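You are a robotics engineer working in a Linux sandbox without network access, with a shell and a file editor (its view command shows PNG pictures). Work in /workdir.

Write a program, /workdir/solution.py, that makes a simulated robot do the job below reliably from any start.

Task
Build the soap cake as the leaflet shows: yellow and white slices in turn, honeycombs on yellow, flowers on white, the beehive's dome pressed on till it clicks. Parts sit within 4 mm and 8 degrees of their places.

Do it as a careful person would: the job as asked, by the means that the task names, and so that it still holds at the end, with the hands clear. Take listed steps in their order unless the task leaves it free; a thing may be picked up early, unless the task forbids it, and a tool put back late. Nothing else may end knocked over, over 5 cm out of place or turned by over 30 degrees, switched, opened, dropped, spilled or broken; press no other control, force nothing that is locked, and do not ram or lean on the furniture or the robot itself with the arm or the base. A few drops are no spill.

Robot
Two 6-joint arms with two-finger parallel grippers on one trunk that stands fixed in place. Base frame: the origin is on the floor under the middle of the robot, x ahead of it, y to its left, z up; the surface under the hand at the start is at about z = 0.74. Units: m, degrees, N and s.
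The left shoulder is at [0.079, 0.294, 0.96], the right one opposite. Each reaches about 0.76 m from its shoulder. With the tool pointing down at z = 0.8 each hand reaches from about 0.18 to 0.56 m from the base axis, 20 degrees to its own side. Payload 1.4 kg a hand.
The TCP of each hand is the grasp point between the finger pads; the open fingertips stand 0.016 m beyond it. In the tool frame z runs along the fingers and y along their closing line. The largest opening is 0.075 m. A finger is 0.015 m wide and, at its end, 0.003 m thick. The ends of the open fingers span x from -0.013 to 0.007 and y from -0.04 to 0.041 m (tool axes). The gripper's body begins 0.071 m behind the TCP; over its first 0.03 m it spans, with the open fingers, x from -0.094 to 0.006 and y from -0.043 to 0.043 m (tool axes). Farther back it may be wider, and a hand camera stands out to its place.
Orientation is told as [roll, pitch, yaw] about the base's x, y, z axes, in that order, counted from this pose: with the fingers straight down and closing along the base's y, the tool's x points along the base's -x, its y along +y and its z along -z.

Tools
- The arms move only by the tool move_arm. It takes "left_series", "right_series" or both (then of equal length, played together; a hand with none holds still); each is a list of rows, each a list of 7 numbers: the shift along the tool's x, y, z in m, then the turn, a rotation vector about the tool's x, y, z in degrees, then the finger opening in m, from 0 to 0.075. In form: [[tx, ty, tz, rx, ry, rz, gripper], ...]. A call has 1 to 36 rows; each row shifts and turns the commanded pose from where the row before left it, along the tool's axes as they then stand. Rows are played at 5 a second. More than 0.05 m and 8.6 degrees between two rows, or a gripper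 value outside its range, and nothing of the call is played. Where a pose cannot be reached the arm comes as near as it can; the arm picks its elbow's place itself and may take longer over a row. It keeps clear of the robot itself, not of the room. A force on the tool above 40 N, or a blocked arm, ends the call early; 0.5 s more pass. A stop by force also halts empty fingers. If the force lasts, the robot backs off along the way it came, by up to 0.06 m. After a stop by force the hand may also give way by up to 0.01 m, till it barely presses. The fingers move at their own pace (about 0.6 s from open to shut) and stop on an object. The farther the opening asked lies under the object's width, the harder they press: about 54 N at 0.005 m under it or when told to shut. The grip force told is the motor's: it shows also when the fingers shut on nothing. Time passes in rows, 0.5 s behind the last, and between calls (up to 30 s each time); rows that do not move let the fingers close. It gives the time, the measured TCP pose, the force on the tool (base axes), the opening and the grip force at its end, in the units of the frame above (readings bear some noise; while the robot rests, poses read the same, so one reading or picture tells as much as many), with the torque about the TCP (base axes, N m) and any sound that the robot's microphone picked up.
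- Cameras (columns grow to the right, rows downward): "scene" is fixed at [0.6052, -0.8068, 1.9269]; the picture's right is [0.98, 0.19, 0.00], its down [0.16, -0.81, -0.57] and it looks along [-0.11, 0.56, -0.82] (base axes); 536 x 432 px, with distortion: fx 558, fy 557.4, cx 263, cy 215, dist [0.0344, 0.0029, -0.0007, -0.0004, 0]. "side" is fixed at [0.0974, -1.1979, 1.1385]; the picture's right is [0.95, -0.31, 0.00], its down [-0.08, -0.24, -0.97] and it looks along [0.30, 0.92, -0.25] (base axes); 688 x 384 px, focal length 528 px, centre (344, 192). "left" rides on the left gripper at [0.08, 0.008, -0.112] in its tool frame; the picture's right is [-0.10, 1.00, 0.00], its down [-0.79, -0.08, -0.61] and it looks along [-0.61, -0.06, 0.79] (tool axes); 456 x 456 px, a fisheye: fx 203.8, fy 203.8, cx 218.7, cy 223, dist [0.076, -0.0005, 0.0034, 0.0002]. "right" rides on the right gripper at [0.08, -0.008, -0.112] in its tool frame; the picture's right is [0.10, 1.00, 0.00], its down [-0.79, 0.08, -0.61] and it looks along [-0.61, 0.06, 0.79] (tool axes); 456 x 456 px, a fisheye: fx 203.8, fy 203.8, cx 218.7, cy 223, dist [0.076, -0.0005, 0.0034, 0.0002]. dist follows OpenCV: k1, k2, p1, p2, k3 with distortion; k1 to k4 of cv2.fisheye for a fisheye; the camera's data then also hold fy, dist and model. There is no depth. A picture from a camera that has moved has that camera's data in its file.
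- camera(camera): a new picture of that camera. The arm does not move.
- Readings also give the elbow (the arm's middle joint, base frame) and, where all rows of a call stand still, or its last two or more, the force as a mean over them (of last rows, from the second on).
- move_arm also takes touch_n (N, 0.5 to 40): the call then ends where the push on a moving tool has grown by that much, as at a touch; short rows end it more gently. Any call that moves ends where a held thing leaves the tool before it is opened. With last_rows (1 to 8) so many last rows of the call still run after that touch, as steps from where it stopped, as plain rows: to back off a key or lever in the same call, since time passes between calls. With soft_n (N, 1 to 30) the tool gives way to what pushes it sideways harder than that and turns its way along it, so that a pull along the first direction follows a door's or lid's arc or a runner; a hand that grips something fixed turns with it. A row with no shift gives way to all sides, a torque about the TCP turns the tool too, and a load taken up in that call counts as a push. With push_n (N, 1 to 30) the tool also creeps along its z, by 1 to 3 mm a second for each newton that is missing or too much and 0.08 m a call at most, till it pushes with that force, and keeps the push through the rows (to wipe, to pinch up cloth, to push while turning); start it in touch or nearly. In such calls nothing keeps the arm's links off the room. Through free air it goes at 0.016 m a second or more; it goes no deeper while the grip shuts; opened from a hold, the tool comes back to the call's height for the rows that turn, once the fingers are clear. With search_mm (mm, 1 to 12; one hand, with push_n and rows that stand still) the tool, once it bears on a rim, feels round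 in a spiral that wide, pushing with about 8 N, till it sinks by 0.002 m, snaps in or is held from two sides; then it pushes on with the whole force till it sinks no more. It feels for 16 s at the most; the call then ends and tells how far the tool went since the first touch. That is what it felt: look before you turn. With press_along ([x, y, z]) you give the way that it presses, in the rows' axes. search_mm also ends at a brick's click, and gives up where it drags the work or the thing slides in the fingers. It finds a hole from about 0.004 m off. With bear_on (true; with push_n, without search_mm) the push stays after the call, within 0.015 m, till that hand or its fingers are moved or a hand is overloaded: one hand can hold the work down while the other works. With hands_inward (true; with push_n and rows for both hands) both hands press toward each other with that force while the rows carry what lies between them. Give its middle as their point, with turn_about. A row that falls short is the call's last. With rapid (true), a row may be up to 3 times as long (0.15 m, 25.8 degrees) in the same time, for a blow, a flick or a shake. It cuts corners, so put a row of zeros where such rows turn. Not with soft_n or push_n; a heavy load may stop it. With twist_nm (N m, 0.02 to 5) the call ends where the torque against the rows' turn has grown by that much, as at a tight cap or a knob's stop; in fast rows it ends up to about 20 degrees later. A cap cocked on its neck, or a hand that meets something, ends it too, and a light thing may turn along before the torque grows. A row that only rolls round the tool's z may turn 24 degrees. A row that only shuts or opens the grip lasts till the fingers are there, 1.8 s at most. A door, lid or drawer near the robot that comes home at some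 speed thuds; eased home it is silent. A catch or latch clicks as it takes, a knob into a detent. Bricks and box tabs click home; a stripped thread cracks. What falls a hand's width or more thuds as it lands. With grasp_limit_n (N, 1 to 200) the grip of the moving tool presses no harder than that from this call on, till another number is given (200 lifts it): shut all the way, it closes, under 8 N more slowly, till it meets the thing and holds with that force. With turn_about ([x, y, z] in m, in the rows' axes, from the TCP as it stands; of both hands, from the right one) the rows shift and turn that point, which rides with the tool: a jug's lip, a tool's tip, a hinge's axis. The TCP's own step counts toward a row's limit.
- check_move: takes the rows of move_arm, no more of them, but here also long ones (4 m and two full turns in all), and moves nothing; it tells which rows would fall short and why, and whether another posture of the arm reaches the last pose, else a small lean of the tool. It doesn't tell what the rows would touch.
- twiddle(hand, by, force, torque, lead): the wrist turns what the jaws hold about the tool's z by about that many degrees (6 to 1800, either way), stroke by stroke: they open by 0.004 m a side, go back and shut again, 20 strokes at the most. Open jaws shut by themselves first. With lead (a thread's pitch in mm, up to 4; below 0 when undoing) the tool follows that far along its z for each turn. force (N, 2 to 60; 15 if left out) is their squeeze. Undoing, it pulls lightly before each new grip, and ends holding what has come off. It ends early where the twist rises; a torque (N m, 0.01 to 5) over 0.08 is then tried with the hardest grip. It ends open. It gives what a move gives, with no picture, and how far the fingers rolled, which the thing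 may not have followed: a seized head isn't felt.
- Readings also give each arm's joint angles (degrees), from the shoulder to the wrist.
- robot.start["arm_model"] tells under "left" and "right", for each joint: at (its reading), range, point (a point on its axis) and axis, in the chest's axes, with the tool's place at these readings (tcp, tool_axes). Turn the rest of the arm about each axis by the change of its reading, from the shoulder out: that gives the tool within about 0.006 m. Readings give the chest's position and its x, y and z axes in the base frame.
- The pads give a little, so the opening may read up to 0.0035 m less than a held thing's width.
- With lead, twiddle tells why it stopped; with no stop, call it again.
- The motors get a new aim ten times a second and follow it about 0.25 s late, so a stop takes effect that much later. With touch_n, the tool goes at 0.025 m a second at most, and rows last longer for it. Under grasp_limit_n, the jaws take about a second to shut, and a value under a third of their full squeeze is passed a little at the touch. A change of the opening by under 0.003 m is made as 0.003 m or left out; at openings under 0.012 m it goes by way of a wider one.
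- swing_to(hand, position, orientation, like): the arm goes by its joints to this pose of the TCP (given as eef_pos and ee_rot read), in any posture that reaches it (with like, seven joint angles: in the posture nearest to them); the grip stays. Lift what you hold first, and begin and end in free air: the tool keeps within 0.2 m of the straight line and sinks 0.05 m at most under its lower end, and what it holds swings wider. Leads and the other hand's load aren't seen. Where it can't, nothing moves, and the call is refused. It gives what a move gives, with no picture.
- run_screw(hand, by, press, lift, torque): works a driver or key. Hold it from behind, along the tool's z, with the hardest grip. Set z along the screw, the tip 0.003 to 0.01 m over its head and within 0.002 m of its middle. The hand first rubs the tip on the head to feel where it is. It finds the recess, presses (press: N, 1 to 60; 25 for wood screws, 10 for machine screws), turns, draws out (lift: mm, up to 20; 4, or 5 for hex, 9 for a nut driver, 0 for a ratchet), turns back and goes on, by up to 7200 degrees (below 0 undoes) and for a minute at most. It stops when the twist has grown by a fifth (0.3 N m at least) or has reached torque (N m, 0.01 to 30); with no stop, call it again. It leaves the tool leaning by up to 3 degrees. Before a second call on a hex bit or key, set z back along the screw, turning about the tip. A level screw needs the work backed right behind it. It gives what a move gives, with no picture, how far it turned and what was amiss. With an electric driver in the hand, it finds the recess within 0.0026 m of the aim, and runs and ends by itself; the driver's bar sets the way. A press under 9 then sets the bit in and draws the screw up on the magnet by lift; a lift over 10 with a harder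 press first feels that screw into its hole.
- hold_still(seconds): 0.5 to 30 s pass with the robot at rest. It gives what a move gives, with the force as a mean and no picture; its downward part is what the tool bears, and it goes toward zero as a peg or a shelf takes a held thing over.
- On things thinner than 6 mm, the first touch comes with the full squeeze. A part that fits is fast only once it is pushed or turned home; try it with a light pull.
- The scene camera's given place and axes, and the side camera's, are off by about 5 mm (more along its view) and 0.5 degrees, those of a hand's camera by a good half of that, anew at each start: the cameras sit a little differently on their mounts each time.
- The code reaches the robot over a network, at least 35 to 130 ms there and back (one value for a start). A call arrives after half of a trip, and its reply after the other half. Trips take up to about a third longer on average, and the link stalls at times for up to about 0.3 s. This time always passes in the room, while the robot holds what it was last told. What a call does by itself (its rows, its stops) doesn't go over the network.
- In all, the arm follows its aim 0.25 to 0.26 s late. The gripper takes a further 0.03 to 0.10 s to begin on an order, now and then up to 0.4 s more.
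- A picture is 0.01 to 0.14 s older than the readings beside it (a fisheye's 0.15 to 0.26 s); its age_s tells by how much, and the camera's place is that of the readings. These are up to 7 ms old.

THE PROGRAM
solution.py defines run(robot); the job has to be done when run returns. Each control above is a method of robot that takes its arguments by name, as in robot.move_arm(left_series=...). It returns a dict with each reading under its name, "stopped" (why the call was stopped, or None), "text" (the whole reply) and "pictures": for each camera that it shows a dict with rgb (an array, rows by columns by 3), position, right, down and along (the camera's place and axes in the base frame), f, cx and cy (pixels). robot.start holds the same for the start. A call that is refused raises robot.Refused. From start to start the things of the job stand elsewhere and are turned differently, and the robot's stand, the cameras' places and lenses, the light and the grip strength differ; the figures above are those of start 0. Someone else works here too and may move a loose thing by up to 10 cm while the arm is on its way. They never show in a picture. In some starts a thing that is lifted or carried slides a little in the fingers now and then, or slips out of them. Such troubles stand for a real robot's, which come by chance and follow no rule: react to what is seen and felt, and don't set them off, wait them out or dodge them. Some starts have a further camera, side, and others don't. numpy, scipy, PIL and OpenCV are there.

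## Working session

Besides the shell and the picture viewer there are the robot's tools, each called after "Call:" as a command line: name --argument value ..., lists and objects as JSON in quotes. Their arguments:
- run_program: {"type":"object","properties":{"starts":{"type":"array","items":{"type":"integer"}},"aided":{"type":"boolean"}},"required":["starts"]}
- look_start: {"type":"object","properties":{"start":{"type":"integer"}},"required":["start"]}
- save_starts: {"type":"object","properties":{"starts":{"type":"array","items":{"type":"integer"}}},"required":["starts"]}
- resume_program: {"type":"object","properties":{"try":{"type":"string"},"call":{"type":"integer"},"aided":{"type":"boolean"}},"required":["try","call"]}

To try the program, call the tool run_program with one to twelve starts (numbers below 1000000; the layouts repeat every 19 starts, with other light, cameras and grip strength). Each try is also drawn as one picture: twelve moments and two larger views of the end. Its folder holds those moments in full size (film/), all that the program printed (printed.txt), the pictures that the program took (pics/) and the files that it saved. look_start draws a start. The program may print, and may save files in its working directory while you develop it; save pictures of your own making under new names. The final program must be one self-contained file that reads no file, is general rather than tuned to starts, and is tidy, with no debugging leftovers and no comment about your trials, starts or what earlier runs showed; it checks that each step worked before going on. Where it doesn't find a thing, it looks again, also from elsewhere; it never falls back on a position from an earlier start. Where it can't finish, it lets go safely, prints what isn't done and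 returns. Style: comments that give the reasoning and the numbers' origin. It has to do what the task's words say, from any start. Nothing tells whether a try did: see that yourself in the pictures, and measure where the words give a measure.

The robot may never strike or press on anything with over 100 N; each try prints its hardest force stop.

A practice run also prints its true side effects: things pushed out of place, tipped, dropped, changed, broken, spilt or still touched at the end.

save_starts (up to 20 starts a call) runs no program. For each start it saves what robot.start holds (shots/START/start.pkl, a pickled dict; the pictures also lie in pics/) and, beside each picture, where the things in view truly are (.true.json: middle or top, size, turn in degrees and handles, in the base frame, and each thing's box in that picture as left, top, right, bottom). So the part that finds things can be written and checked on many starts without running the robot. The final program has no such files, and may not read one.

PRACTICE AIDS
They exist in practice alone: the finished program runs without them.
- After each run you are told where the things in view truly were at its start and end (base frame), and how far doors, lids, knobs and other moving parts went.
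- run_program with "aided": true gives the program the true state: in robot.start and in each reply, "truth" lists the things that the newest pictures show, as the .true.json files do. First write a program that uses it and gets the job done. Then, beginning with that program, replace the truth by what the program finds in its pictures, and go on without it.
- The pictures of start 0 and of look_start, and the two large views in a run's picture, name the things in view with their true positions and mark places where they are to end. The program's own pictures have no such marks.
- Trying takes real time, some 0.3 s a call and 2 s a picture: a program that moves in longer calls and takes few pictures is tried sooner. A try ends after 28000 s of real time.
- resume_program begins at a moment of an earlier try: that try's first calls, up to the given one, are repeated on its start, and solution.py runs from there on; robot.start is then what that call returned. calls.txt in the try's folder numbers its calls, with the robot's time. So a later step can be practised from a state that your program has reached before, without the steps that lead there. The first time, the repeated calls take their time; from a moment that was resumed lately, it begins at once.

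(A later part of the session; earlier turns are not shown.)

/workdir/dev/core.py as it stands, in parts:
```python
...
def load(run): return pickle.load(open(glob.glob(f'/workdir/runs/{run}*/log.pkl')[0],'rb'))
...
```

```bash
cd /workdir && cat src/30_view.py src/35_topmap.py src/40_belief.py
```

```text
# ---------------------------------------------------------------------------------------------
# Pictures from the hand cameras
# ---------------------------------------------------------------------------------------------

class View:
    """One fisheye picture, with maps of its edges. It is used up before its hand moves on."""
    ZOOM = 2        # edges are looked up in an enlarged picture, to find them between pixels

    def __init__(self, picture, hand):
        self.rgb, self.hand = picture["rgb"], hand
        self.focal = np.array([picture["f"], picture["fy"]])
        self.centre = np.array([picture["cx"], picture["cy"]])
        self.bulge = np.r_[picture["dist"][3::-1], 1.0]
        image = self.rgb.astype(np.float32) / 255
        self.colour = cv2.GaussianBlur(image, (0, 0), 0.8)
        # The lens leaves the corners black; their border is no edge of any thing.
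        lit = cv2.GaussianBlur(image.max(2), (0, 0), 1.0) > 0.035
        spans = cv2.convexHull(np.argwhere(lit)[:, ::-1].astype(np.int32))
        self.lit = cv2.erode(cv2.fillConvexPoly(np.zeros(lit.shape, np.uint8), spans, 1),
                             np.ones((11, 11), np.uint8), borderValue=0)
        large = cv2.resize(image, None, fx=self.ZOOM, fy=self.ZOOM, interpolation=cv2.INTER_CUBIC)
        large = cv2.GaussianBlur(large, (0, 0), 0.6 * self.ZOOM)
        across = cv2.Sobel(large, cv2.CV_32F, 1, 0, scale=self.ZOOM / 8)
        down = cv2.Sobel(large, cv2.CV_32F, 0, 1, scale=self.ZOOM / 8)
        gold = (large[..., 0] - large[..., 2]) / (large.sum(2) + 0.1)
        gold = cv2.GaussianBlur(gold, (0, 0), self.ZOOM) - cv2.blur(gold, (31, 31))
        self.maps = np.dstack([(across * across).sum(2), (across * down).sum(2),
                               (down * down).sum(2), gold])
        # Most of a picture is bare table, so the median slope is the camera's grain.
        slopes = np.sqrt(self.maps[::4, ::4, 0] + self.maps[::4, ::4, 2])
        self.grain = max(2.0 * np.median(slopes[self.lit[::2, ::2] > 0]), 0.008)

    def tints(self):
        """Each pixel's tint. The table, which is grey and fills most of the view, is the zero."""
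        tints = -np.diff(np.log(self.colour + 0.01), axis=2)
        grid = np.mgrid[0.2:0.66:0.01, -0.5:0.5:0.01, TABLE:1].reshape(3, -1).T
        pixels = self.project(grid)
        samples = self.look_up(tints, pixels)
        grey = (self.shows(pixels) & (pixels[:, 1] < 200) & (length(samples) < 0.15)
                & (self.look_up(self.colour, pixels)[:, 1] > 0.2))
        if grey.sum() > 100:
            self.hand.grey = np.median(samples[grey], 0)
        return tints - self.hand.grey

    @property
    def frame(self):
        return self.hand.camera

    @property
    def eye(self):
        return self.frame[:3, 3]

    def project(self, points):
        local = (points - self.eye) @ self.frame[:3, :3]
        off_axis = length(local[..., :2]) + 1e-12
        angle = np.arctan2(off_axis, local[..., 2])
        radius = angle * np.polyval(self.bulge, angle ** 2)
        return local[..., :2] * (radius / off_axis)[..., None] * self.focal + self.centre

    def sight(self, pixels):
        plane = (pixels - self.centre) / self.focal
        radius = length(plane) + 1e-12
        angle = radius
        for _ in range(10):
            angle = radius / np.polyval(self.bulge, angle ** 2)
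        local = np.concatenate([plane * (np.sin(angle) / radius)[..., None],
                                np.cos(angle)[..., None]], -1)
        return local @ self.frame[:3, :3].T

    def on_level(self, pixels, height):
        sight = self.sight(pixels)
        return self.eye + sight * ((height - self.eye[2]) / np.minimum(sight[..., 2:], -1e-6))

    def shows(self, pixels):
        return self.look_up(self.lit, pixels, cv2.INTER_NEAREST) > 0

    @staticmethod
    def look_up(image, pixels, method=cv2.INTER_LINEAR):
        grid = pixels.astype(np.float32).reshape(len(pixels), -1, 2)
        values = cv2.remap(image, grid, None, method)
        return values.reshape(pixels.shape[:-1] + image.shape[2:])

    def strength(self, pixels, normals, ridge):
        """How clear an edge with this normal (or a gold ridge) is at each pixel; 1 is faint."""
        xx, xy, yy, gold = np.moveaxis(self.look_up(self.maps, (pixels + 0.5) * self.ZOOM - 0.5),
                                       -1, 0)
        nx, ny = normals.astype(np.float32).T[..., None]
        across = np.maximum(xx * nx * nx + 2 * xy * nx * ny + yy * ny * ny, 0)
        step = np.sqrt(across) - 0.7 * np.sqrt(np.maximum(xx + yy - across, 0))
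        return np.maximum(np.where(ridge[:, None], gold / 0.025, step / self.grain), 0)


class Outline:
    """The edge samples of a shape that a view should show."""
    WORTH = 10      # the errors of one edge's samples go together: so many count as independent
    BLUR = 0.25     # pixels, the error of such a sample

    def __init__(self, view, shape, frame, others=None):
        self.view, self.shape = view, shape
        eye = carry(inverse(frame), view.eye)
        toward = unit(eye - shape.points)
        facing = np.stack([(toward * shape.left).sum(1), (toward * shape.right).sum(1)])
        count = (facing > 0).sum(0)
        keep = np.where(shape.need == 0, count == 1, count >= shape.need)
        keep &= (shape.need == 0) | (facing.max(0) > 0.12)      # not on a face seen edge-on
        self.take(np.flatnonzero(keep), frame)
        self.whole = self.weights.sum()
        keep = view.shows(self.pixels) if len(self.index) else np.zeros(0, bool)
        if shape.blocks is not None:
            hidden = shape.blocks.hide(eye, self.points, 0.3 * MM)
            keep &= ~(hidden & (self.own[:, None] != np.arange(hidden.shape[1]))).any(1)
        if others is not None:
            keep &= ~others.hide(view.eye, carry(frame, self.points), 1.2 * MM).any(1)
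        self.take(self.index[keep], frame)
        self.size = self.weights.sum()      # length in pixels

    def take(self, index, frame):
        self.index, self.points = index, self.shape.points[index]
        self.ridge, self.own = self.shape.ridge[index], self.shape.own[index]
        self.place(frame)

    def place(self, frame):
        self.world = carry(frame, self.points)
        self.pixels = self.view.project(self.world)
        steps = self.view.project(self.world + self.shape.steps[self.index] @ frame[:3, :3].T)
        steps -= self.pixels
        self.weights = np.minimum(length(steps), 4.0)
        self.normals = unit(steps[:, ::-1] * [-1, 1])

    def scores(self, shifts):
        """Share of the outline that meets an edge, for each shift in the picture."""
        some = slice(None, None, 1 + len(self.index) // 200)
        strength = self.view.strength(self.pixels[some, None] + shifts, self.normals[some],
                                      self.ridge[some])
        return self.weights[some] @ (strength / (1 + strength)) / self.weights[some].sum()

    def gaps(self, reach):
        """Distance (pixels) from each sample to the likeliest edge, and how clear that is."""
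        steps = np.arange(-np.ceil(2.5 * reach + 1), np.ceil(2.5 * reach + 1) + 0.1, 0.5)
        strength = self.view.strength(
            self.pixels[:, None] + self.normals[:, None] * steps[:, None], self.normals, self.ridge)
        before, here, after = strength[:, :-2], strength[:, 1:-1], strength[:, 2:]
        clear = ((here > before) & (here >= after)) * here ** 2 / (1 + here ** 2)
        best = (clear * np.exp(-0.5 * (steps[1:-1] / reach) ** 2)).argmax(1)
        pick = np.arange(len(best)), best
        bend = np.minimum(before[pick] - 2 * here[pick] + after[pick], -1e-6)
        between = np.clip(0.25 * (before[pick] - after[pick]) / bend, -0.25, 0.25)
        return steps[best + 1] + between, clear[pick]

    def rates(self, origin):
        """Pixels that each sample moves along its normal for a twist at the origin."""
        moved = self.view.project(self.world[:, None] + np.eye(3) * 1e-5) - self.pixels[:, None]
        slope = (moved * self.normals[:, None]).sum(-1) / 1e-5
        return np.hstack([np.cross(self.world - origin, slope), slope])


class Fit:
    """Lays a shape over a picture, starting from a pose with a known doubt (6 x 6 covariance).
    Gives the twist to the best pose, what the picture tells about it, and a score from 0 to 1."""

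    def __init__(self, view, shape, frame, doubt, others=None, period=2 * np.pi):
        self.view, self.shape, self.start, self.others = view, shape, frame, others
        self.doubt = doubt + np.diag([0.2 * DEG] * 3 + [0.2 * MM] * 3) ** 2
        self.twist, self.score, self.size, self.share = np.zeros(6), 0.0, 0.0, 0.0
        self.frame, self.oddness, self.taken = frame, 0.0, False
        outline = Outline(view, shape, frame, others)
        if outline.size > 20:
            self.search(outline, period)
            self.refine()

    def search(self, outline, period):
        """Tries all shifts in the picture, and turns about the vertical, within the doubt."""
        view, middle = self.view, outline.world.mean(0)
        rates = (view.project(middle + np.eye(3) * 1e-5) - view.project(middle)).T / 1e-5
        rates = rates @ lever(middle - self.start[:3, 3])[3:]
        spread = rates @ self.doubt @ rates.T + 0.5 * np.eye(2)
        reach = np.minimum(np.ceil(3.5 * np.sqrt(np.diag(spread))), 22)
        shifts = np.stack(np.meshgrid(*(np.arange(-r, r + 1) for r in reach)), -1).reshape(-1, 2)
        oddness = (shifts @ np.linalg.inv(spread) * shifts).sum(1)
        shifts, oddness = shifts[oddness < 14], oddness[oddness < 14]
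        yaw_doubt = np.sqrt(self.doubt[2, 2])
        yaw_step = min(9 * DEG, 6 / np.ptp(outline.pixels, axis=0).max())   # 3 pixels at the rim
        count = int(min(3 * yaw_doubt, period / 2) / yaw_step + 0.4)
        best = -1.0
        for yaw in np.arange(-count, count + 1) * yaw_step:
            twist = np.r_[0, 0, yaw, 0, 0, 0]
            turned = outline if yaw == 0 else Outline(view, self.shape, nudged(self.start, twist),
                                                      self.others)
            if turned.size < 20:
                continue
            scores = turned.scores(shifts) - 0.006 * (oddness + (yaw / yaw_doubt) ** 2)
            if scores.max() > best:
                best = scores.max()
                self.twist = twist + self.doubt @ rates.T @ np.linalg.solve(
                    spread - 0.4 * np.eye(2), shifts[scores.argmax()])

    def paint(self, kind):
        """How well the inside of the outline has the kind's tint."""
        middle = self.outline.pixels.mean(0)
        inside = middle + (self.outline.pixels - middle) * np.array([0.45, 0.8])[:, None, None]
        return kind.likeness(self.view.look_up(self.view.tints, inside)).mean()

    def refine(self):
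        prior = np.linalg.inv(self.doubt)
        for step, reach in enumerate((2.0, 1.5, 1.2, 1.0, 0.8, 0.8, 0.8)):
            self.frame = nudged(self.start, self.twist)
            if step in (0, 3):
                outline = Outline(self.view, self.shape, self.frame, self.others)
                if outline.size < 20:
                    return
            outline.place(self.frame)
            gaps, clear = outline.gaps(reach)
            weights = outline.weights * clear / (1 + (gaps / (0.6 * reach)) ** 2) ** 2
            # Long outlines have more independent stretches, about as the root of their length.
            weights *= outline.WORTH / outline.BLUR ** 2 / np.sqrt(150 * outline.size)
            rates = outline.rates(self.frame[:3, 3])
            self.information = rates.T * weights @ rates
            self.pull = rates.T @ (weights * gaps) + self.information @ self.twist
            self.twist = np.linalg.solve(self.information + prior, self.pull)
        self.frame, self.outline = nudged(self.start, self.twist), outline
        self.size, self.share = outline.size, outline.size / outline.whole
        self.score = outline.weights @ (clear * np.exp(-gaps ** 2)) / outline.weights.sum()
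        self.oddness = self.twist @ prior @ self.twist


class TopMap:
    """A picture redrawn as a map of one level above the table. A top face on that level has its
    true outline there, wherever it lies, so that it can be looked for by sliding that outline."""
    STEP = 2 * MM

    def __init__(self, view, level, middle, screens):
        # Only steep sights are of use, and the table reaches about 0.6 m to each side of the plate.
        self.view, self.screens = view, screens
        reach = 1.35 * (view.eye[2] - level)
        xs = np.arange(max(view.eye[0] - reach, 0.12), min(view.eye[0] + reach, 0.88), self.STEP)
        ys = np.arange(view.eye[1] - reach, view.eye[1] + reach, self.STEP)
        self.points = np.stack(np.meshgrid(xs, ys, [level], indexing="ij"), -1)[:, :, 0]
        pixels = view.project(self.points)
        colour = view.look_up(view.colour, pixels)
        self.usable = (view.shows(pixels) & (length(self.points - view.eye) < 1.25 * reach)
                       & (np.abs(self.points[..., 1] - middle) < 0.62))
        self.tints = view.look_up(view.tints, pixels)
        along_x, along_y = (cv2.Sobel(colour, cv2.CV_32F, 1 - axis, axis, scale=1 / 8)
                            for axis in (1, 0))
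        self.edges = []
        for x, y in circle(16)[:8].astype(np.float32):
            step = length(along_x * x + along_y * y) - 0.7 * length(along_y * x - along_x * y)
            step = np.maximum(cv2.dilate(step, np.ones((2, 2), np.uint8)), 0) / view.grain
            self.edges.append(np.pad(step / (1 + step) * self.usable, 60))
        self.edges = np.array(self.edges)

    def likely_places(self, kind, most=6):
        """Middles and yaws of the top faces that match best in tint and outline."""
        likeness = cv2.GaussianBlur(kind.likeness(self.tints), (0, 0), 0.4 * kind.inner / self.STEP)
        rows, columns = np.nonzero(self.usable & ((likeness > 0.3) | (kind is PLATE)))
        if not len(rows):
            return
        yaws = np.arange(0, 360, 10) * DEG if kind.period > np.pi else [0.0]
        shares = np.zeros((len(yaws), len(rows)), np.float32)
        start = np.ravel_multi_index((0, rows + 60, columns + 60), self.edges.shape)
        for share, yaw in zip(shares, yaws):
            rim = kind.rim @ turn(UP * yaw)[:2, :2].T
            run = np.roll(rim, -1, 0) - np.roll(rim, 1, 0)
            normals = np.round(np.arctan2(-run[:, 0], run[:, 1]) / (np.pi / 8)).astype(int) % 8
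            offsets = np.c_[normals, np.round(rim / self.STEP).astype(int)] @ self.edges.strides
            for offset in offsets // self.edges.itemsize:
                share += self.edges.take(start + offset) / len(rim)
        scores = shares.max(0) * (1 if kind is PLATE else likeness[rows, columns] ** 0.25)
        points = self.points[rows, columns]
        while most and scores.max() > 0.3:
            best = scores.argmax()
            scores[length(points - points[best]) < 0.9 * kind.inner] = 0
            inside = points[best] + 8 * MM * unit(points[best] - self.view.eye)
            if not self.screens.hide(self.view.eye, inside[None], MM).any():
                most -= 1
                yield points[best], yaws[shares[:, best].argmax()]


# ---------------------------------------------------------------------------------------------
# What is believed about the arms and the things: one Kalman filter over all of them
# ---------------------------------------------------------------------------------------------

class Belief:
    """The joint covariance. Each member owns a slot of it and takes its own corrections."""

    def __init__(self):
        self.covariance, self.members = np.zeros((0, 0)), []

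    def add(self, member, doubt):
        member.slot = slice(len(self.covariance), len(self.covariance) + len(doubt))
        self.covariance = block_diag(self.covariance, doubt)
        self.members.append(member)

    def rates(self, member, own):
        """Rates over the whole state, from those over one member's slot."""
        result = np.zeros((len(own), len(self.covariance)))
        result[:, member.slot] = own
        return result

    def doubt(self, rates):
        return rates @ self.covariance @ rates.T

    def restate(self, member, rates, noise):
        """The member's errors become these sums of the present errors, and some noise."""
        self.covariance[member.slot] = rates @ self.covariance
        self.covariance[:, member.slot] = self.covariance @ rates.T
        self.covariance[member.slot, member.slot] += noise

    def loosen(self, member, noise):
        self.covariance[member.slot, member.slot] += noise

    def fuse(self, rates, information, pull):
        """Takes in a measurement given as its information and information times its value."""
        cross = self.covariance @ rates.T
        gain = cross @ np.linalg.inv(np.eye(len(rates)) + information @ rates @ cross)
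        self.covariance -= gain @ information @ cross.T
        self.covariance = (self.covariance + self.covariance.T) / 2
        step = gain @ pull
        for member in self.members:
            member.correct(step[member.slot])

    def insist(self, rates, gaps, deviations):
        """Takes in that these sums of errors equal the gaps."""
        weights = np.ones(len(rates)) / np.square(deviations)
        self.fuse(rates, np.diag(weights), weights * gaps)


class Linkage:
    """Where an arm truly is, given its readings. Each joint is off by a fixed angle, by giving
    under its load, by play toward the side it last came from, and by a rest that changes as it
    turns. The arm's base and the camera on the hand are off by a twist each."""
    JOINTS, REST, BASE, MOUNT = slice(0, 24), slice(18, 24), slice(24, 30), slice(30, 36)
    REST_SIZE = 0.12 * DEG      # what stays unexplained when many pictures of the plate are fitted

    def __init__(self, belief, start, side):
        self.belief, self.side = belief, side
        model, picture = start["arm_model"][side], start["pictures"][side]
        chest = pose(start["chest position"], squared(start["chest axes"]))
        self.told_base = chest @ pose([*model["point"][0][:2], 0])
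        told_tool = pose(start[side + "_eef_pos"], chest[:3, :3] @ squared(model["tool_axes"]))
        self.told_mount = inverse(told_tool) @ self.told_camera(picture)
        self.figures, self.came_from = np.zeros(36), np.zeros(6)
        self.angles = backward(inverse(self.told_base) @ told_tool)
        # The task gives 2 to 6 degrees for the whole arm, and 3 mm and 0.3 degrees for the camera.
        joints = np.r_[[2.0] * 6, 0, 0.2, 0.3, 0.8, 0.8, 0, [0.1] * 6, [0.12] * 6] * DEG
        belief.add(self, block_diag(np.diag(joints ** 2), spread(0.6, 3), spread(0.4, 3)))
        self.refresh()

    @staticmethod
    def told_camera(picture):
        return pose(picture["position"], squared([picture[k] for k in ("right", "down", "along")]))

    def joint_rates(self, angles):
        loads = weight_torques(*forward(angles))
        return np.hstack([np.eye(6), np.diag(loads), np.diag(self.came_from), np.eye(6)])

    def refresh(self):
        joint_rates = self.joint_rates(self.angles)
        tool, points, axes = forward(self.angles + joint_rates @ self.figures[self.JOINTS])
        self.base = nudged(self.told_base, self.figures[self.BASE])
        self.mount = nudged(self.told_mount, self.figures[self.MOUNT])
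        self.tool = self.base @ tool
        self.camera = self.tool @ self.mount
        twists = twist_axes(self.base[:3, :3]) @ joint_twists(points, axes, tool[:3, 3])
        self.own_rates = np.hstack([twists @ joint_rates,
                                    lever(self.tool[:3, 3] - self.base[:3, 3]), np.zeros((6, 6))])

    def correct(self, step):
        self.figures += step
        self.refresh()

    def take_reading(self, told_tool):
        angles = backward(inverse(self.told_base) @ told_tool)
        moved, self.angles = angles - self.angles, angles
        self.came_from = np.clip(self.came_from + moved / (0.15 * DEG), -1, 1)
        kept = np.ones(36)
        kept[self.REST] = np.exp(-np.abs(moved) / (15 * DEG)
                                 - 0.05 * np.minimum(np.abs(moved) / (0.3 * DEG), 1))
        self.figures *= kept
        self.belief.restate(self, self.belief.rates(self, np.diag(kept)),
                            np.diag((1 - kept ** 2) * self.REST_SIZE ** 2))
        self.refresh()

    def tool_rates(self, at):
        """Twist of a point that rides on the tool, for each error of the state."""
        return self.belief.rates(self, lever(at - self.tool[:3, 3]) @ self.own_rates)

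    def camera_rates(self, at):
        mount = np.zeros((6, 36))
        mount[:, self.MOUNT] = lever(at - self.camera[:3, 3]) @ twist_axes(self.tool[:3, :3])
        return self.tool_rates(at) + self.belief.rates(self, mount)

    def told_for(self, tool):
        """The pose that the robot will read when the tool truly has this pose."""
        true = angles = backward(inverse(self.base) @ tool)
        for _ in range(2):
            angles = true - self.joint_rates(angles) @ self.figures[self.JOINTS]
        return self.told_base @ forward(angles)[0]

    def slack(self, tool):
        """Least angle that any joint has left to its stop; below zero out of reach."""
        angles = backward(inverse(self.base) @ tool) - self.figures[:6]
        # Near the stretched arm the elbow hardly moves the hand: 20 degrees are its last 8 mm.
        low = JOINT_LOW + [0, 0, 20 * DEG, 0, 0, 0]
        return min((angles - low).min(), (JOINT_HIGH - angles).min())


class Thing:
    """A thing of the job. While a hand holds it, its pose is kept in the tool's frame."""

    def __init__(self, belief, kind, frame, doubt):
        self.belief, self.kind, self.local, self.holder = belief, kind, frame, None
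        self.trust = 0      # pictures that showed it again, less those that should have
        belief.add(self, doubt)

    @property
    def frame(self):
        return self.local if self.holder is None else self.holder.tool @ self.local

    @property
    def position(self):
        return self.frame[:3, 3]

    def correct(self, step):
        self.local = nudged(self.local, step)

    def rates(self):
        if self.holder is None:
            return self.belief.rates(self, np.eye(6))
        return (self.belief.rates(self, twist_axes(self.holder.tool[:3, :3]))
                + self.holder.tool_rates(self.position))

    def pass_to(self, holder, noise):
        """From now on it rides with this hand (None: it stands), give or take the noise."""
        frame, rates = self.frame, self.rates()
        if holder is not None:
            rates = twist_axes(holder.tool[:3, :3].T) @ (rates - holder.tool_rates(self.position))
            frame = inverse(holder.tool) @ frame
        self.local, self.holder = frame, holder
        self.belief.restate(self, rates, noise)
```

```bash
cd /workdir && cat src/50_hand.py src/60_scene.py dev/core.py dev/x_survey.py dev/rec.py dev/f7.py dev/f10.py
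```

```text
# ---------------------------------------------------------------------------------------------
# Moving one hand. All poses here are true ones; the linkage turns them into commands.
# ---------------------------------------------------------------------------------------------

class Halted(Exception):
    """The robot ended a move early."""


def eased(count):
    """Shares of a way, one for each row, that start and end softly."""
    return (1 - np.cos(np.pi * np.arange(1, count + 1) / count)) / 2


def straight(start, end, pace=30 * MM):
    """Poses along a straight line, at most `pace` and 7 degrees apart."""
    twist = twist_between(start, end)
    rows = max(length(twist[3:]) / pace, length(twist[:3]) / (7 * DEG))
    return [nudged(start, twist * share) for share in eased(int(rows * np.pi / 2) + 1)]


class Hand(Linkage):
    def __init__(self, belief, robot, side):
        super().__init__(belief, robot.start, side)
        self.robot, self.sign = robot, 1 if side == "left" else -1
        self.opening, self.width, self.load = OPEN, robot.start[side + "_width"], None
        self.aim = self.command = None
        self.grey = np.zeros(2, np.float32)     # the tint that its camera gives to the table

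    def take_reply(self, reply):
        rotation = Rotation.from_euler("xyz", reply[self.side + "_ee_rot"], degrees=True)
        self.take_reading(pose(reply[self.side + "_eef_pos"], rotation.as_matrix() @ DOWN))
        self.width = reply[self.side + "_width"]
        self.force = np.array(reply[self.side + "_ft_force"])
        self.reply = reply

    def restart(self):
        """Rows count from the last command, which isn't told; a swing on the spot sets it."""
        self.aim, self.command = self.tool, self.told_for(self.tool)
        rotation = Rotation.from_matrix(self.command[:3, :3] @ DOWN)
        self.take_reply(self.robot.swing_to(
            hand=self.side, position=self.command[:3, 3].tolist(),
            orientation=rotation.as_euler("xyz", degrees=True).tolist()))

    def play(self, aims, rest=2, **options):
        """One row for each aim. The joints need two more rows to come to rest."""
        rows = []
        for self.aim in aims:
            last = self.command
            twist = twist_between(last, self.told_for(self.aim))
            count = int(max(length(twist[3:]) / (49 * MM), length(twist[:3]) / (8.5 * DEG))) + 1
            for part in range(count):
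                command = nudged(last, twist * (part + 1) / count)
                step = twist_between(np.eye(4), inverse(self.command) @ command)
                rows.append([*step[3:].tolist(), *(step[:3] / DEG).tolist(), self.opening])
                self.command = command
        rows += [[0, 0, 0, 0, 0, 0, self.opening]] * rest
        for first in range(0, len(rows), 36):
            self.take_reply(self.robot.move_arm(**{self.side + "_series": rows[first:first + 36]},
                                                **options))
            if self.reply["stopped"]:
                raise Halted(self.reply["stopped"])

    def swing(self, start, end):
        """Poses from start to end by the joints, which is always in reach, on an even slope."""
        first, last = (backward(inverse(self.base) @ tool) for tool in (start, end))
        twists = [twist_between(*(forward(first + (last - first) * (share + ahead))[0]
                                  for ahead in (0, 0.1))) for share in (0, 0.45, 0.9)]
        rows = 10 * max(max(length(twist[3:]) / (42 * MM), length(twist[:3]) / (7.5 * DEG))
                        for twist in twists)
        way = []
        for share in eased(int(rows * np.pi / 2) + 1):
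            tool = self.base @ forward(first + (last - first) * share)[0]
            level = shifted(tool, UP * (start[2, 3] + (end - start)[2, 3] * share - tool[2, 3]))
            way.append(level if self.slack(level) > -5 * DEG else tool)
        return way

    def photograph(self):
        picture = self.robot.camera(camera=self.side)["pictures"][self.side]
        self.take_reading(self.told_camera(picture) @ inverse(self.told_mount))
        return View(picture, self)


# ---------------------------------------------------------------------------------------------
# Following things in pictures
# ---------------------------------------------------------------------------------------------

class Scene:
    GOOD = 0.5      # right fits score 0.55 to 0.95, fits to the wrong edges mostly under 0.4

    def __init__(self, robot, hand_type=Hand):
        self.belief, self.things = Belief(), []
        self.hands = [hand_type(self.belief, robot, side) for side in ("left", "right")]

    def screens(self, hand, but=None):
        """All that can hide something from this hand's camera."""
        groups = [gripper(round(other.width / MM), other is not hand).blocks.placed(other.tool)
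                  for other in self.hands]
        return Blocks.joined(groups + [thing.kind.shape.blocks.placed(thing.frame)
                                       for thing in self.things if thing is not but])

    def accept(self, fit, rates):
        """Blur and shading shift an edge by a part of a pixel, and alike in every picture. That
        bounds what one fit can tell, most of all about distance, which it takes from size."""
        sight = fit.frame[:3, 3] - fit.view.eye
        pixel, span = length(sight) / fit.view.focal[0], np.ptp(fit.outline.pixels, axis=0).max()
        bias = block_diag(np.eye(3) * (0.4 / span) ** 2,
                          np.eye(3) * (0.15 * pixel) ** 2
                          + np.outer(sight, sight) * (0.3 / span) ** 2)
        damping = np.linalg.inv(np.eye(6) + fit.information @ bias)
        self.belief.fuse(rates, damping @ fit.information, damping @ fit.pull)

    def match_fingers(self, view):
        """The fingers show where the camera sits on the hand."""
        hand = view.hand
        rates = hand.tool_rates(hand.tool[:3, 3]) - hand.camera_rates(hand.tool[:3, 3])
        fit = Fit(view, finger_outline(round(hand.width / MM, 1)), hand.tool,
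                  self.belief.doubt(rates))
        if fit.score > 0.65:
            self.accept(fit, rates)

    def fit(self, view, thing, more=0.0):
        """Fits a thing where it is expected, with some more doubt if asked; changes nothing."""
        rates = thing.rates() - view.hand.camera_rates(thing.position)
        fit = Fit(view, thing.kind.shape, thing.frame, self.belief.doubt(rates) + more,
                  self.screens(view.hand, thing), thing.kind.period)
        fit.rates = rates
        return fit

    def match(self, view, thing):
        fit = self.fit(view, thing)
        if fit.score > self.GOOD and fit.share > 0.3 and fit.oddness < 30:
            self.accept(fit, fit.rates)
            fit.taken = True
        return fit

    def survey(self, view, wanted):
        """Follows the known things in a picture, and adds new ones of the wanted kinds."""
        for thing in sorted(self.things, key=lambda thing: (thing.kind is not PLATE, -thing.trust,
                                                            length(thing.position - view.eye))):
            if length(thing.position - view.eye) < 0.5 and thing.kind is not LEAFLET:
                fit = self.match(view, thing)
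                thing.trust += 1 if fit.taken else -1 if fit.share > 0.6 else 0
        self.things = [thing for thing in self.things if thing.trust >= 0]
        if not self.of_kind(PLATE):
            self.discover(view, [PLATE])
        if self.of_kind(PLATE) and not self.of_kind(LEAFLET):
            self.discover_leaflet(view)
        self.discover(view, [kind for kind in wanted if kind is not PLATE])

    def of_kind(self, kind):
        return [thing for thing in self.things if thing.kind is kind]

    def discover_leaflet(self, view):
        """It stands somewhere behind the plate. It matters as an obstacle, and because its
        drawings of the parts must not be taken for parts."""
        foot, screens = self.of_kind(PLATE)[0].position, self.screens(view.hand)
        starts = [flat_pose(foot + [x, y, 0]) for x in np.arange(0.16, 0.31, 0.035)
                  for y in np.arange(-0.07, 0.08, 0.035)]
        outline = Outline(view, LEAFLET.shape, starts[len(starts) // 2], screens)
        if (outline.points[:, 2] < 0.01).sum() < 110 or length(foot - view.eye) > 0.4:
            return      # less than two thirds of its lower edge are in clear view
        fit = max((Fit(view, LEAFLET.shape, start, spread([0.3, 1, 2], [10, 10, 2]), screens)
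                   for start in starts), key=lambda fit: fit.score)
        if fit.score > self.GOOD:
            thing = Thing(self.belief, LEAFLET, fit.start, spread(20, 100))
            fit.information, fit.pull = np.eye(6) * 1e6, fit.twist * 1e6
            self.accept(fit, thing.rates() - view.hand.camera_rates(thing.position))
            self.things.append(thing)

    def discover(self, view, kinds):
        middle = self.of_kind(PLATE)[0].position[1] if self.of_kind(PLATE) else 0.0
        screens, maps, found = self.screens(view.hand), {}, []
        for kind in kinds:
            level = TABLE + MAT / 2 + round(kind.top / (20 * MM)) * 20 * MM - 3 * MM
            if level not in maps:
                maps[level] = TopMap(view, level, middle, screens)
            for top, yaw in maps[level].likely_places(kind):
                sight = (top - view.eye) / (top - view.eye)[2]
                foot = top + sight * (TABLE + MAT / 2 + kind.top - level) - UP * kind.top
                # Its height under the camera is in doubt, and with it its place along the sight.
                height = self.belief.doubt(view.hand.camera_rates(foot))[5, 5] + (3 * MM) ** 2
                doubt = spread([4, 4, {0: 0.1, 360: 8}.get(round(kind.period / DEG), 60)],
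                               [2.5, 2.5, 0])
                doubt[3:, 3:] += np.outer(sight, sight) * height
                fit = Fit(view, kind.shape, flat_pose(foot, yaw), doubt, screens, kind.period)
                if fit.score > self.GOOD + 0.05 and fit.share > (0.4 if kind is PLATE else 0.7):
                    paint = 1.0 if kind is PLATE else fit.paint(kind)
                    if paint > 0.4:
                        found.append((fit.score * paint ** 0.3, fit, kind))
        for _, fit, kind in sorted(found, key=lambda entry: -entry[0]):
            if all(length((thing.position - fit.frame[:3, 3])[:2])
                   > 0.8 * (thing.kind.inner + kind.inner) for thing in self.things):
                # The plate lies flat on the table; the others may lie on a mat or its edge.
                flat = kind is PLATE
                thing = Thing(self.belief, kind, fit.start, spread(
                    [0.02, 0.02, 60] if flat else [5, 5, 60], [50, 50, 9 if flat else 3]))
                self.accept(fit, thing.rates() - view.hand.camera_rates(thing.position))
                if flat:
                    self.belief.insist(thing.rates()[5:], [TABLE - thing.position[2]], 0.1 * MM)
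                self.things.append(thing)


import glob,pickle,json,sys,time
for f in sorted(glob.glob('/workdir/src/*.py')): exec(compile(open(f).read(),f,'exec'))
from PIL import Image
np.set_printoptions(precision=2,suppress=True,linewidth=170)
def show(im,path='/workdir/v/a.png'): Image.fromarray(np.clip(im,0,255).astype(np.uint8)).save(path)
def mont(ims,n):
    h=max(i.shape[0] for i in ims);w=max(i.shape[1] for i in ims);M=np.zeros((h*((len(ims)+n-1)//n),w*n,3),np.uint8)
    for k,i in enumerate(ims): M[k//n*h:k//n*h+i.shape[0],k%n*w:k%n*w+i.shape[1]]=i
    return M
def camframe(p):
    u,_,v=np.linalg.svd(np.array([p['right'],p['down'],p['along']],float).T);return pose(p['position'],u@v)
def overlay(view,outlines,centre=None,half=45,k=4,text=''):
    if centre is None: x0,y0,w,h=0,0,456,300
    else: x0,y0,w,h=int(centre[0])-half,int(centre[1])-half,2*half,2*half
    im=cv2.warpAffine(view.rgb,np.array([[k,0,-k*x0],[0,k,-k*y0]],float),(int(w*k),int(h*k)),flags=cv2.INTER_CUBIC)
    for j,o in enumerate(outlines):
        for u in (o.pixels if hasattr(o,'pixels') else o): 
            q=tuple(np.round((u-[x0,y0])*k).astype(int));col=[(255,0,0),(0,255,255),(0,0,255),(0,255,0),(255,0,255)][j%5]
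            cv2.rectangle(im,q,(q[0]+(k>2),q[1]+(k>2)),col,-1)
    cv2.putText(im,text,(2,12),0,.42,(255,255,255));return im
def truth0(n):
    T={}
    for f in sorted(glob.glob(f'/workdir/shots/{n}/pics/*.true.json')):
        for t in json.load(open(f))['things']: T[(t['name'],tuple(t['centre']))]=t
    return list(T.values())
def start0(n): return pickle.load(open(f'/workdir/shots/{n}/start.pkl','rb'))
def load(run): return pickle.load(open(glob.glob(f'/workdir/runs/{run}*/log.pkl')[0],'rb'))
def pics(log): return [(kw['camera'],r['pictures'][kw['camera']]) for n,kw,r in log if n=='camera']
class Fixed:
    def __init__(s,c): s.camera=c;s.grey=np.zeros(2,np.float32)
class Dummy:
    def __init__(s,start): s.start=start
NAMES={'cake plate':'plate','soap honeycomb':'comb','soap flower':'flower','goat milk soap slice':'white','turmeric soap slice':'yellow'}
def tframe(t):
    k=NAMES[t['name']];y=t['yaw']*DEG;c=np.array(t['centre']);h=t['size'][2]/2
    return flat_pose(c-UP*h+(np.r_[polar(-(G['sx0']+G['sx1'])/2*MM,y),0] if k in('white','yellow') else 0),y)
def replay(log,scene):
    H={h.side:h for h in scene.hands}
    for n,kw,r in log[1:]:
        if n=='camera':
            h=H[kw['camera']];p=r['pictures'][h.side];h.take_reading(h.told_camera(p)@inverse(h.told_mount));yield View(p,h)
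        elif 'left_eef_pos' in r:
            for h in H.values(): h.take_reply(r)
SURVEYS=sorted(d.split('/')[-1] for d in glob.glob('/workdir/runs/0[01][09]_*'))
KN={'cake plate':PLATE,'soap honeycomb':COMB,'soap flower':FLOWER,'goat milk soap slice':WHITE,'turmeric soap slice':YELLOW}
def job(robot):
    belief=Belief();H={s:Hand(belief,robot,s) for s in ('left','right')}
    y0=[t for t in robot.start['truth'] if t['name']=='cake plate'][0]['centre'][1]
    def go(h,T): h.play(h.swing(h.aim,T))
    def park(h):
        a=h.sign*20*DEG;go(h,h.base@pose([*polar(.27,a),.02],tool_axes(a,0)))
    def vantage(h,p,d):
        a=np.arctan2(*(p-h.base[:3,3])[1::-1])
        for t in (0,10,20,30,40):
            R=tool_axes(a,t*DEG);T=pose(p-R@[.03,0,d],R)
            if h.slack(T)>8*DEG and (t>=10 or length((p-h.base[:3,3])[:2])<.4): return T
    for h in H.values(): h.restart();park(h)
    for h in H.values():
        for x,y in ((.3,.4),(.3,.13),(.49,0),(.58,-.1),(.62,.13),(.6,.4)):
            T=vantage(h,np.array([x,y0+h.sign*y,TABLE]),.2)
            if T is None: print('skip',h.side,x,y);continue
            go(h,T);h.photograph()
        park(h)
import pickle as _pk, time as _tm, traceback as _tb
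class Recorder:
    def __init__(s,robot): s._r=robot; s.start=robot.start; s.Refused=robot.Refused; s.log=[('start',{},dict(robot.start))]; s.notes=[]
    def __getattr__(s,name):
        if name.startswith('_'): raise AttributeError(name)
        def f(**kw):
            r=getattr(s._r,name)(**kw); s.log.append((name,kw,dict(r))); return r
        return f
def run(robot):
    r=Recorder(robot);t=_tm.time();c=_tm.process_time()
    try: job(r)
    except Exception: print(_tb.format_exc()[-900:])
    _pk.dump(r.log,open('log.pkl','wb'));print('real %.0f cpu %.0f calls %d'%(_tm.time()-t,_tm.process_time()-c,len(r.log)))
from core import *
ALL=[]
for run in SURVEYS:
    log=load(run+'/../'+run);S=Scene(Dummy(log[0][2]));T=truth0(int(run.split('start')[1]));t0=time.time();P=pics(log);n=0
    for i,v in enumerate(replay(log,S)):
        S.match_fingers(v);S.survey(v,KINDS)
        ALL.append(dict(run=run,pic=P[i][1],cam=v.frame,things=[((KINDS+[LEAFLET]).index(t.kind),t.frame,id(t)) for t in S.things]))
    bad=[];A=np.array([tframe(t)[:3,3] for t in T]);B=np.array([min(S.of_kind(KN[t['name']]) or S.things,key=lambda th:length(th.position-a)).position for t,a in zip(T,A)])
    M,_=cv2.estimateAffinePartial2D(A[:,:2]*1000,B[:,:2]*1000);Z=flat_pose([*M[:,2]/1000,0],np.arctan2(M[1,0],M[0,0]))
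    for t in T:
        k=KN[t['name']];X=Z@tframe(t);c=[(length(th.position-X[:3,3])/MM,wrapped(yaw_of(th.frame)-yaw_of(X),k.period)/DEG) for th in S.of_kind(k)]
        if not c or min(c)[0]>5 or abs(min(c)[1])>5: bad.append(k.name[:3]+str(t['centre'][:2])+str(np.round(min(c or [0]))))
    print(run,'%.0fs'%(time.time()-t0),len(S.belief.members)-2,' '.join(''.join(str(min(t.trust,9)) for t in S.of_kind(k)) or '-' for k in KINDS),[np.r_[t.position*1000,yaw_of(t.frame)/DEG].round() for t in S.of_kind(LEAFLET)],*bad)
pickle.dump(ALL,open('surv.pkl','wb'))
from core import *
run=sys.argv[1];log=load(run+'/../'+run);S=Scene(Dummy(log[0][2]));ims=[];F=[]
_i=Fit.__init__
def init(s,*a,**k): _i(s,*a,**k);F.append(s)
Fit.__init__=init
for v in replay(log,S):
    S.match_fingers(v);F.clear();S.survey(v,KINDS);F[:]=[f for f in F if f.share>.3]
    im=overlay(v,[np.vstack([f.outline.pixels[::2] for f in F if f.taken==k and (k or f.score>.4)]+[np.zeros((0,2))]) for k in (False,True)],k=1.3);seen={}
    for f in F:
        if not f.taken:
            p=f.outline.pixels.mean(0)*1.3;c=tuple((p/25).astype(int));seen[c]=seen.get(c,0)+1
            cv2.putText(im,[k for k in SHAPES if SHAPES[k] is f.shape][0][:2]+'%d'%(f.score*100)+('' if hasattr(f,'rates') else 'n'),(int(p[0])+8,int(p[1])+11*seen[c]),0,.4,(0,0,255) if hasattr(f,'rates') else (0,0,0))
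    ims.append(im)
show(mont(ims[int(sys.argv[2]):][:9],3))
```

View /workdir/start0/pics/000_scene.png

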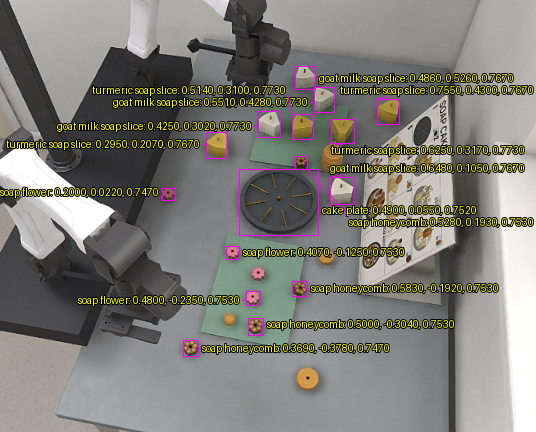

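```bash
cd /workdir/dev && time python f7.py
```

```text
009_start1 8s 15 5 4 422 - 5 - - 2341 5541 [array([699., 240., 740.,  -0.])] yel[0.351, 0.643][187. -86.] yel[0.498, 0.656][135. 139.] whi[0.638, 0.654][267.  53.] yel[0.709, 0.567][216. -94.]
009_start8 14s 24 2 2351 126 - 3 1 1 6113 3441 [array([697., -96., 740.,  -2.])] whi[0.461, 0.375][112.  -1.]
010_start0 11s 24 5 632 3225 4 1 6 2 520 1462 [array([708.,  54., 740.,   3.])] yel[0.755, 0.43][ 166. -152.] hon[0.583, -0.192][139. -28.]
010_start10 10s 23 6 0640 4262 6 5 - 1 261 6732 [array([713., -74., 740.,   1.])] hon[0.405, -0.288][195. -29.]
010_start12 11s 21 5 356 3252 3 3 3 6 021 4773 [array([697.,  21., 741.,  -1.])] yel[0.318, 0.293][6. 0.] yel[0.682, 0.515][272. 149.] hon[0.223, -0.241][100. -19.]
010_start14 9s 23 6 045 371 4 1 0 11 1130 2411 [array([727., -36., 739.,  -1.])] yel[0.366, 0.408][6. 0.] yel[0.41, 0.322][102. -30.] whi[0.766, 0.344][247. -92.] hon[0.207, -0.335][ 5. -1.]
010_start16 10s 22 6 3354 2370 - 1 2 1 1222 3344 [array([683., -44., 740.,   5.])]
010_start17 13s 24 2 2325 3630 - 3 2 1 2321 324 [array([701., -93., 739.,  -5.])] flo[0.741, -0.35][256.  17.] yel[0.38, 0.247][6. 0.]
010_start2 11s 23 6 4242 6400 - 2 - 3 6123 3724 [array([708., -31., 740.,   2.])]
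010_start3 11s 21 5 4467 2350 - 6 1 7 3251 6120 [array([699.,  31., 741.,  -1.])]
010_start4 15s 23 1 3350 42 6 0 7 1 4432 1430 [array([703., -55., 740.,   0.])] whi[0.406, 0.13][5. 1.] flo[0.711, -0.335][ 6. -0.] whi[0.36, 0.337][131. -12.] whi[0.759, 0.232][281. -56.]
010_start6 15s 24 3 3615 5360 4 3 3 5 431 0233 [array([704., -44., 740.,   1.])] hon[0.729, -0.419][187. -10.] whi[0.489, 0.349][ 6. -0.]
real	2m20.282s
user	2m31.266s
sys	0m1.679s
```

```bash
cd /workdir/dev && python f10.py 010_start2 0
```

```text
(no output)
```

View /workdir/v/a.png

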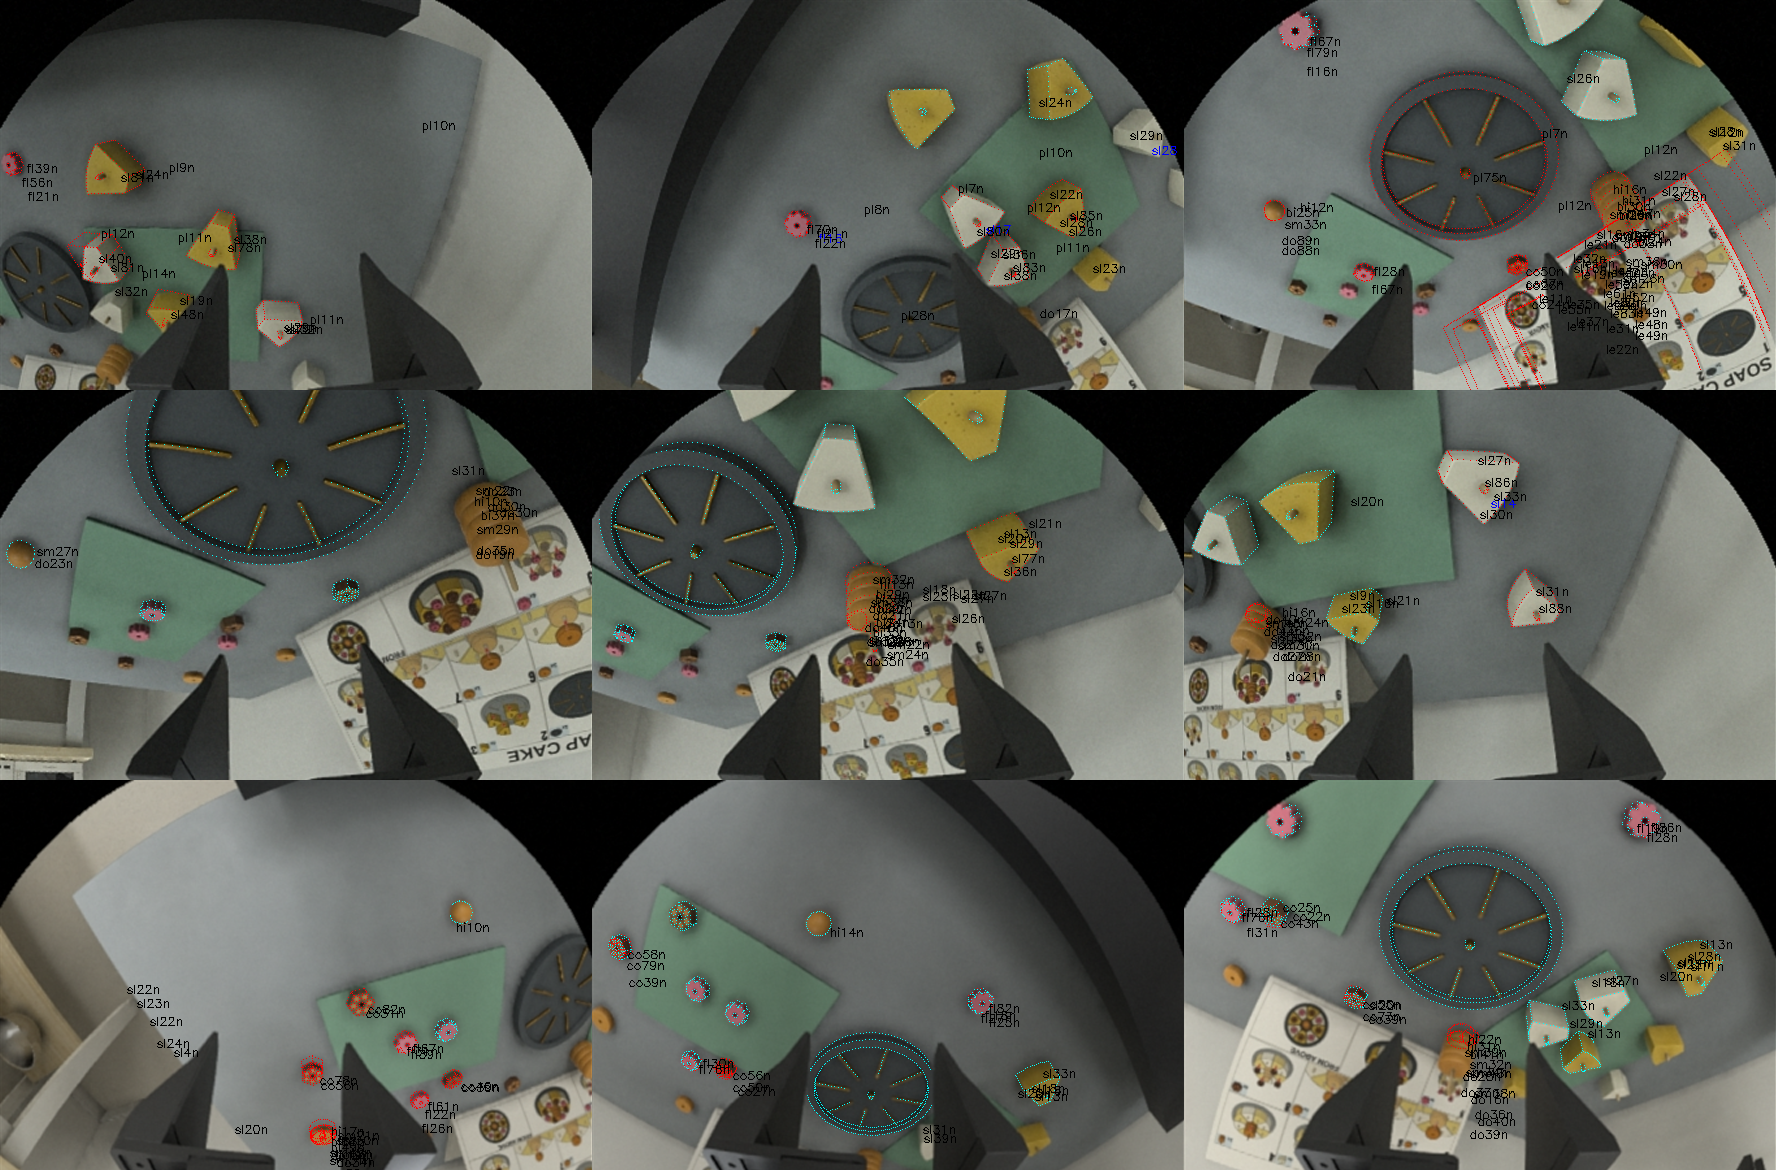

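```bash
cd /workdir && df -h . | tail -1; rm -f dev/surv.pkl dev/fits5.pkl; du -sh runs; ls runs/010_start2 runs/010_start2/pics | head -24; head -5 runs/010_start2/calls.txt | cut -c1-200; cd dev; python - <<'E'
from core import *
log=load('010_start2');
for n,kw,r in log[3:5]: print(n,{k:(v if k not in('pictures','truth') else '..') for k,v in r.items()})
E
```

```text
/dev/vda        252G  2.0G   80G   3% /
320M	runs
runs/010_start2:
calls.txt
film
film.png
log.pkl
pics
printed.txt
solution.py

runs/010_start2/pics:
000_left.json
000_left.png
000_right.json
000_right.png
000_scene.json
000_scene.png
000_side.json
000_side.png
007_left.json
007_left.png
010_left.json
010_left.png
012_left.json
012_left.png
1 0.8 s swing_to
2 3.8 s move_arm
3 4.6 s swing_to
4 6.7 s move_arm
5 8.1 s move_arm
swing_to {'stopped': None, 'text': 'time_s: 4.6\nleft_eef_pos: [0.3119, 0.3914, 0.9795]\nleft_ee_rot: [0.2, 0.6, 20.2]\nleft_ft_force: [3.3, 1.0, 0.4]\nleft_wrist_torque: [-0.02, 0.05, 0.04]\nleft_width: 0.075\nleft_finger_force: 0.1\nleft_joint angles: [-19.9, 9.3, 0.0, 94.8, 76.6, 90.2, 0.3]\nleft_elbow: [0.1189, 0.3211, 1.2208]\nright_eef_pos: [0.277, -0.4323, 0.9586]\nright_ee_rot: [-0.2, 0.7, -0.5]\nright_ft_force: [0.9, -0.7, 0.5]\nright_wrist_torque: [-0.03, 0.01, -0.01]\nright_width: 0.075\nright_finger_force: 0.1\nright_joint angles: [-26.7, 5.2, 0.0, 104.2, 71.1, 90.5, -26.1]\nright_elbow: [0.0989, -0.3199, 1.2229]\nchest position: [0.0, -0.0001, 0.96]\nchest axes: [[1.0, 0.0, 0.0], [0.0, 1.0, 0.0], [0.0, 0.0, 1.0]]', 'time_s': 4.6, 'left_eef_pos': [0.3119, 0.3914, 0.9795], 'left_ee_rot': [0.2, 0.6, 20.2], 'left_ft_force': [3.3, 1.0, 0.4], 'left_wrist_torque': [-0.02, 0.05, 0.04], 'left_width': 0.075, 'left_finger_force': 0.1, 'left_joint angles': [-19.9, 9.3, 0.0, 94.8, 76.6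, 90.2, 0.3], 'left_elbow': [0.1189, 0.3211, 1.2208], 'right_eef_pos': [0.277, -0.4323, 0.9586], 'right_ee_rot': [-0.2, 0.7, -0.5], 'right_ft_force': [0.9, -0.7, 0.5], 'right_wrist_torque': [-0.03, 0.01, -0.01], 'right_width': 0.075, 'right_finger_force': 0.1, 'right_joint angles': [-26.7, 5.2, 0.0, 104.2, 71.1, 90.5, -26.1], 'right_elbow': [0.0989, -0.3199, 1.2229], 'chest position': [0.0, -0.0001, 0.96], 'chest axes': [[1.0, 0.0, 0.0], [0.0, 1.0, 0.0], [0.0, 0.0, 1.0]], 'truth': '..', 'pictures': '..'}
move_arm {'stopped': None, 'text': "time_s: 6.7\nleft_eef_pos: [0.3119, 0.3915, 0.9795]\nleft_ee_rot: [0.2, 0.6, 20.2]\nleft_ft_force: [2.7, -0.3, 0.5]\nleft_mean force: [2.31, 0.31, 0.26]\nleft_wrist_torque: [-0.03, 0.02, 0.02]\nleft_width: 0.075\nleft_finger_force: 0.1\nleft_joint angles: [-19.9, 9.3, 0.0, 94.8, 76.6, 90.2, 0.3]\nleft_elbow: [0.1189, 0.3211, 1.2208]\nright_eef_pos: [0.3134, -0.3925, 0.9794]\nright_ee_rot: [-0.2, -0.4, -19.5]\nright_ft_force: [-1.9, 0.7, -1.2]\nright_mean force: [-2.59, 0.67, -1.29]\nright_wrist_torque: [-0.02, -0.02, 0.0]\nright_width: 0.075\nright_finger_force: 0.1\nright_joint angles: [-19.9, 8.7, 0.0, 95.2, 75.7, 90.2, -0.3]\nright_elbow: [0.1158, -0.3201, 1.221]\nright joints allow a turn about the tool's z of: [120.0, -120.0]\nchest position: [0.0, -0.0001, 0.96]\nchest axes: [[1.0, 0.0, 0.0], [0.0, 1.0, 0.0], [0.0, 0.0, 1.0]]", 'time_s': 6.7, 'left_eef_pos': [0.3119, 0.3915, 0.9795], 'left_ee_rot': [0.2, 0.6, 20.2], 'left_ft_force': [2.7, -0.3, 0.5], 'left_mean force': [2.31, 0.31, 0.26], 'left_wrist_torque': [-0.03, 0.02, 0.02], 'left_width': 0.075, 'left_finger_force': 0.1, 'left_joint angles': [-19.9, 9.3, 0.0, 94.8, 76.6, 90.2, 0.3], 'left_elbow': [0.1189, 0.3211, 1.2208], 'right_eef_pos': [0.3134, -0.3925, 0.9794], 'right_ee_rot':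 [-0.2, -0.4, -19.5], 'right_ft_force': [-1.9, 0.7, -1.2], 'right_mean force': [-2.59, 0.67, -1.29], 'right_wrist_torque': [-0.02, -0.02, 0.0], 'right_width': 0.075, 'right_finger_force': 0.1, 'right_joint angles': [-19.9, 8.7, 0.0, 95.2, 75.7, 90.2, -0.3], 'right_elbow': [0.1158, -0.3201, 1.221], "right joints allow a turn about the tool's z of": [120.0, -120.0], 'chest position': [0.0, -0.0001, 0.96], 'chest axes': [[1.0, 0.0, 0.0], [0.0, 1.0, 0.0], [0.0, 0.0, 1.0]], 'truth': '..', 'pictures': '..'}
```

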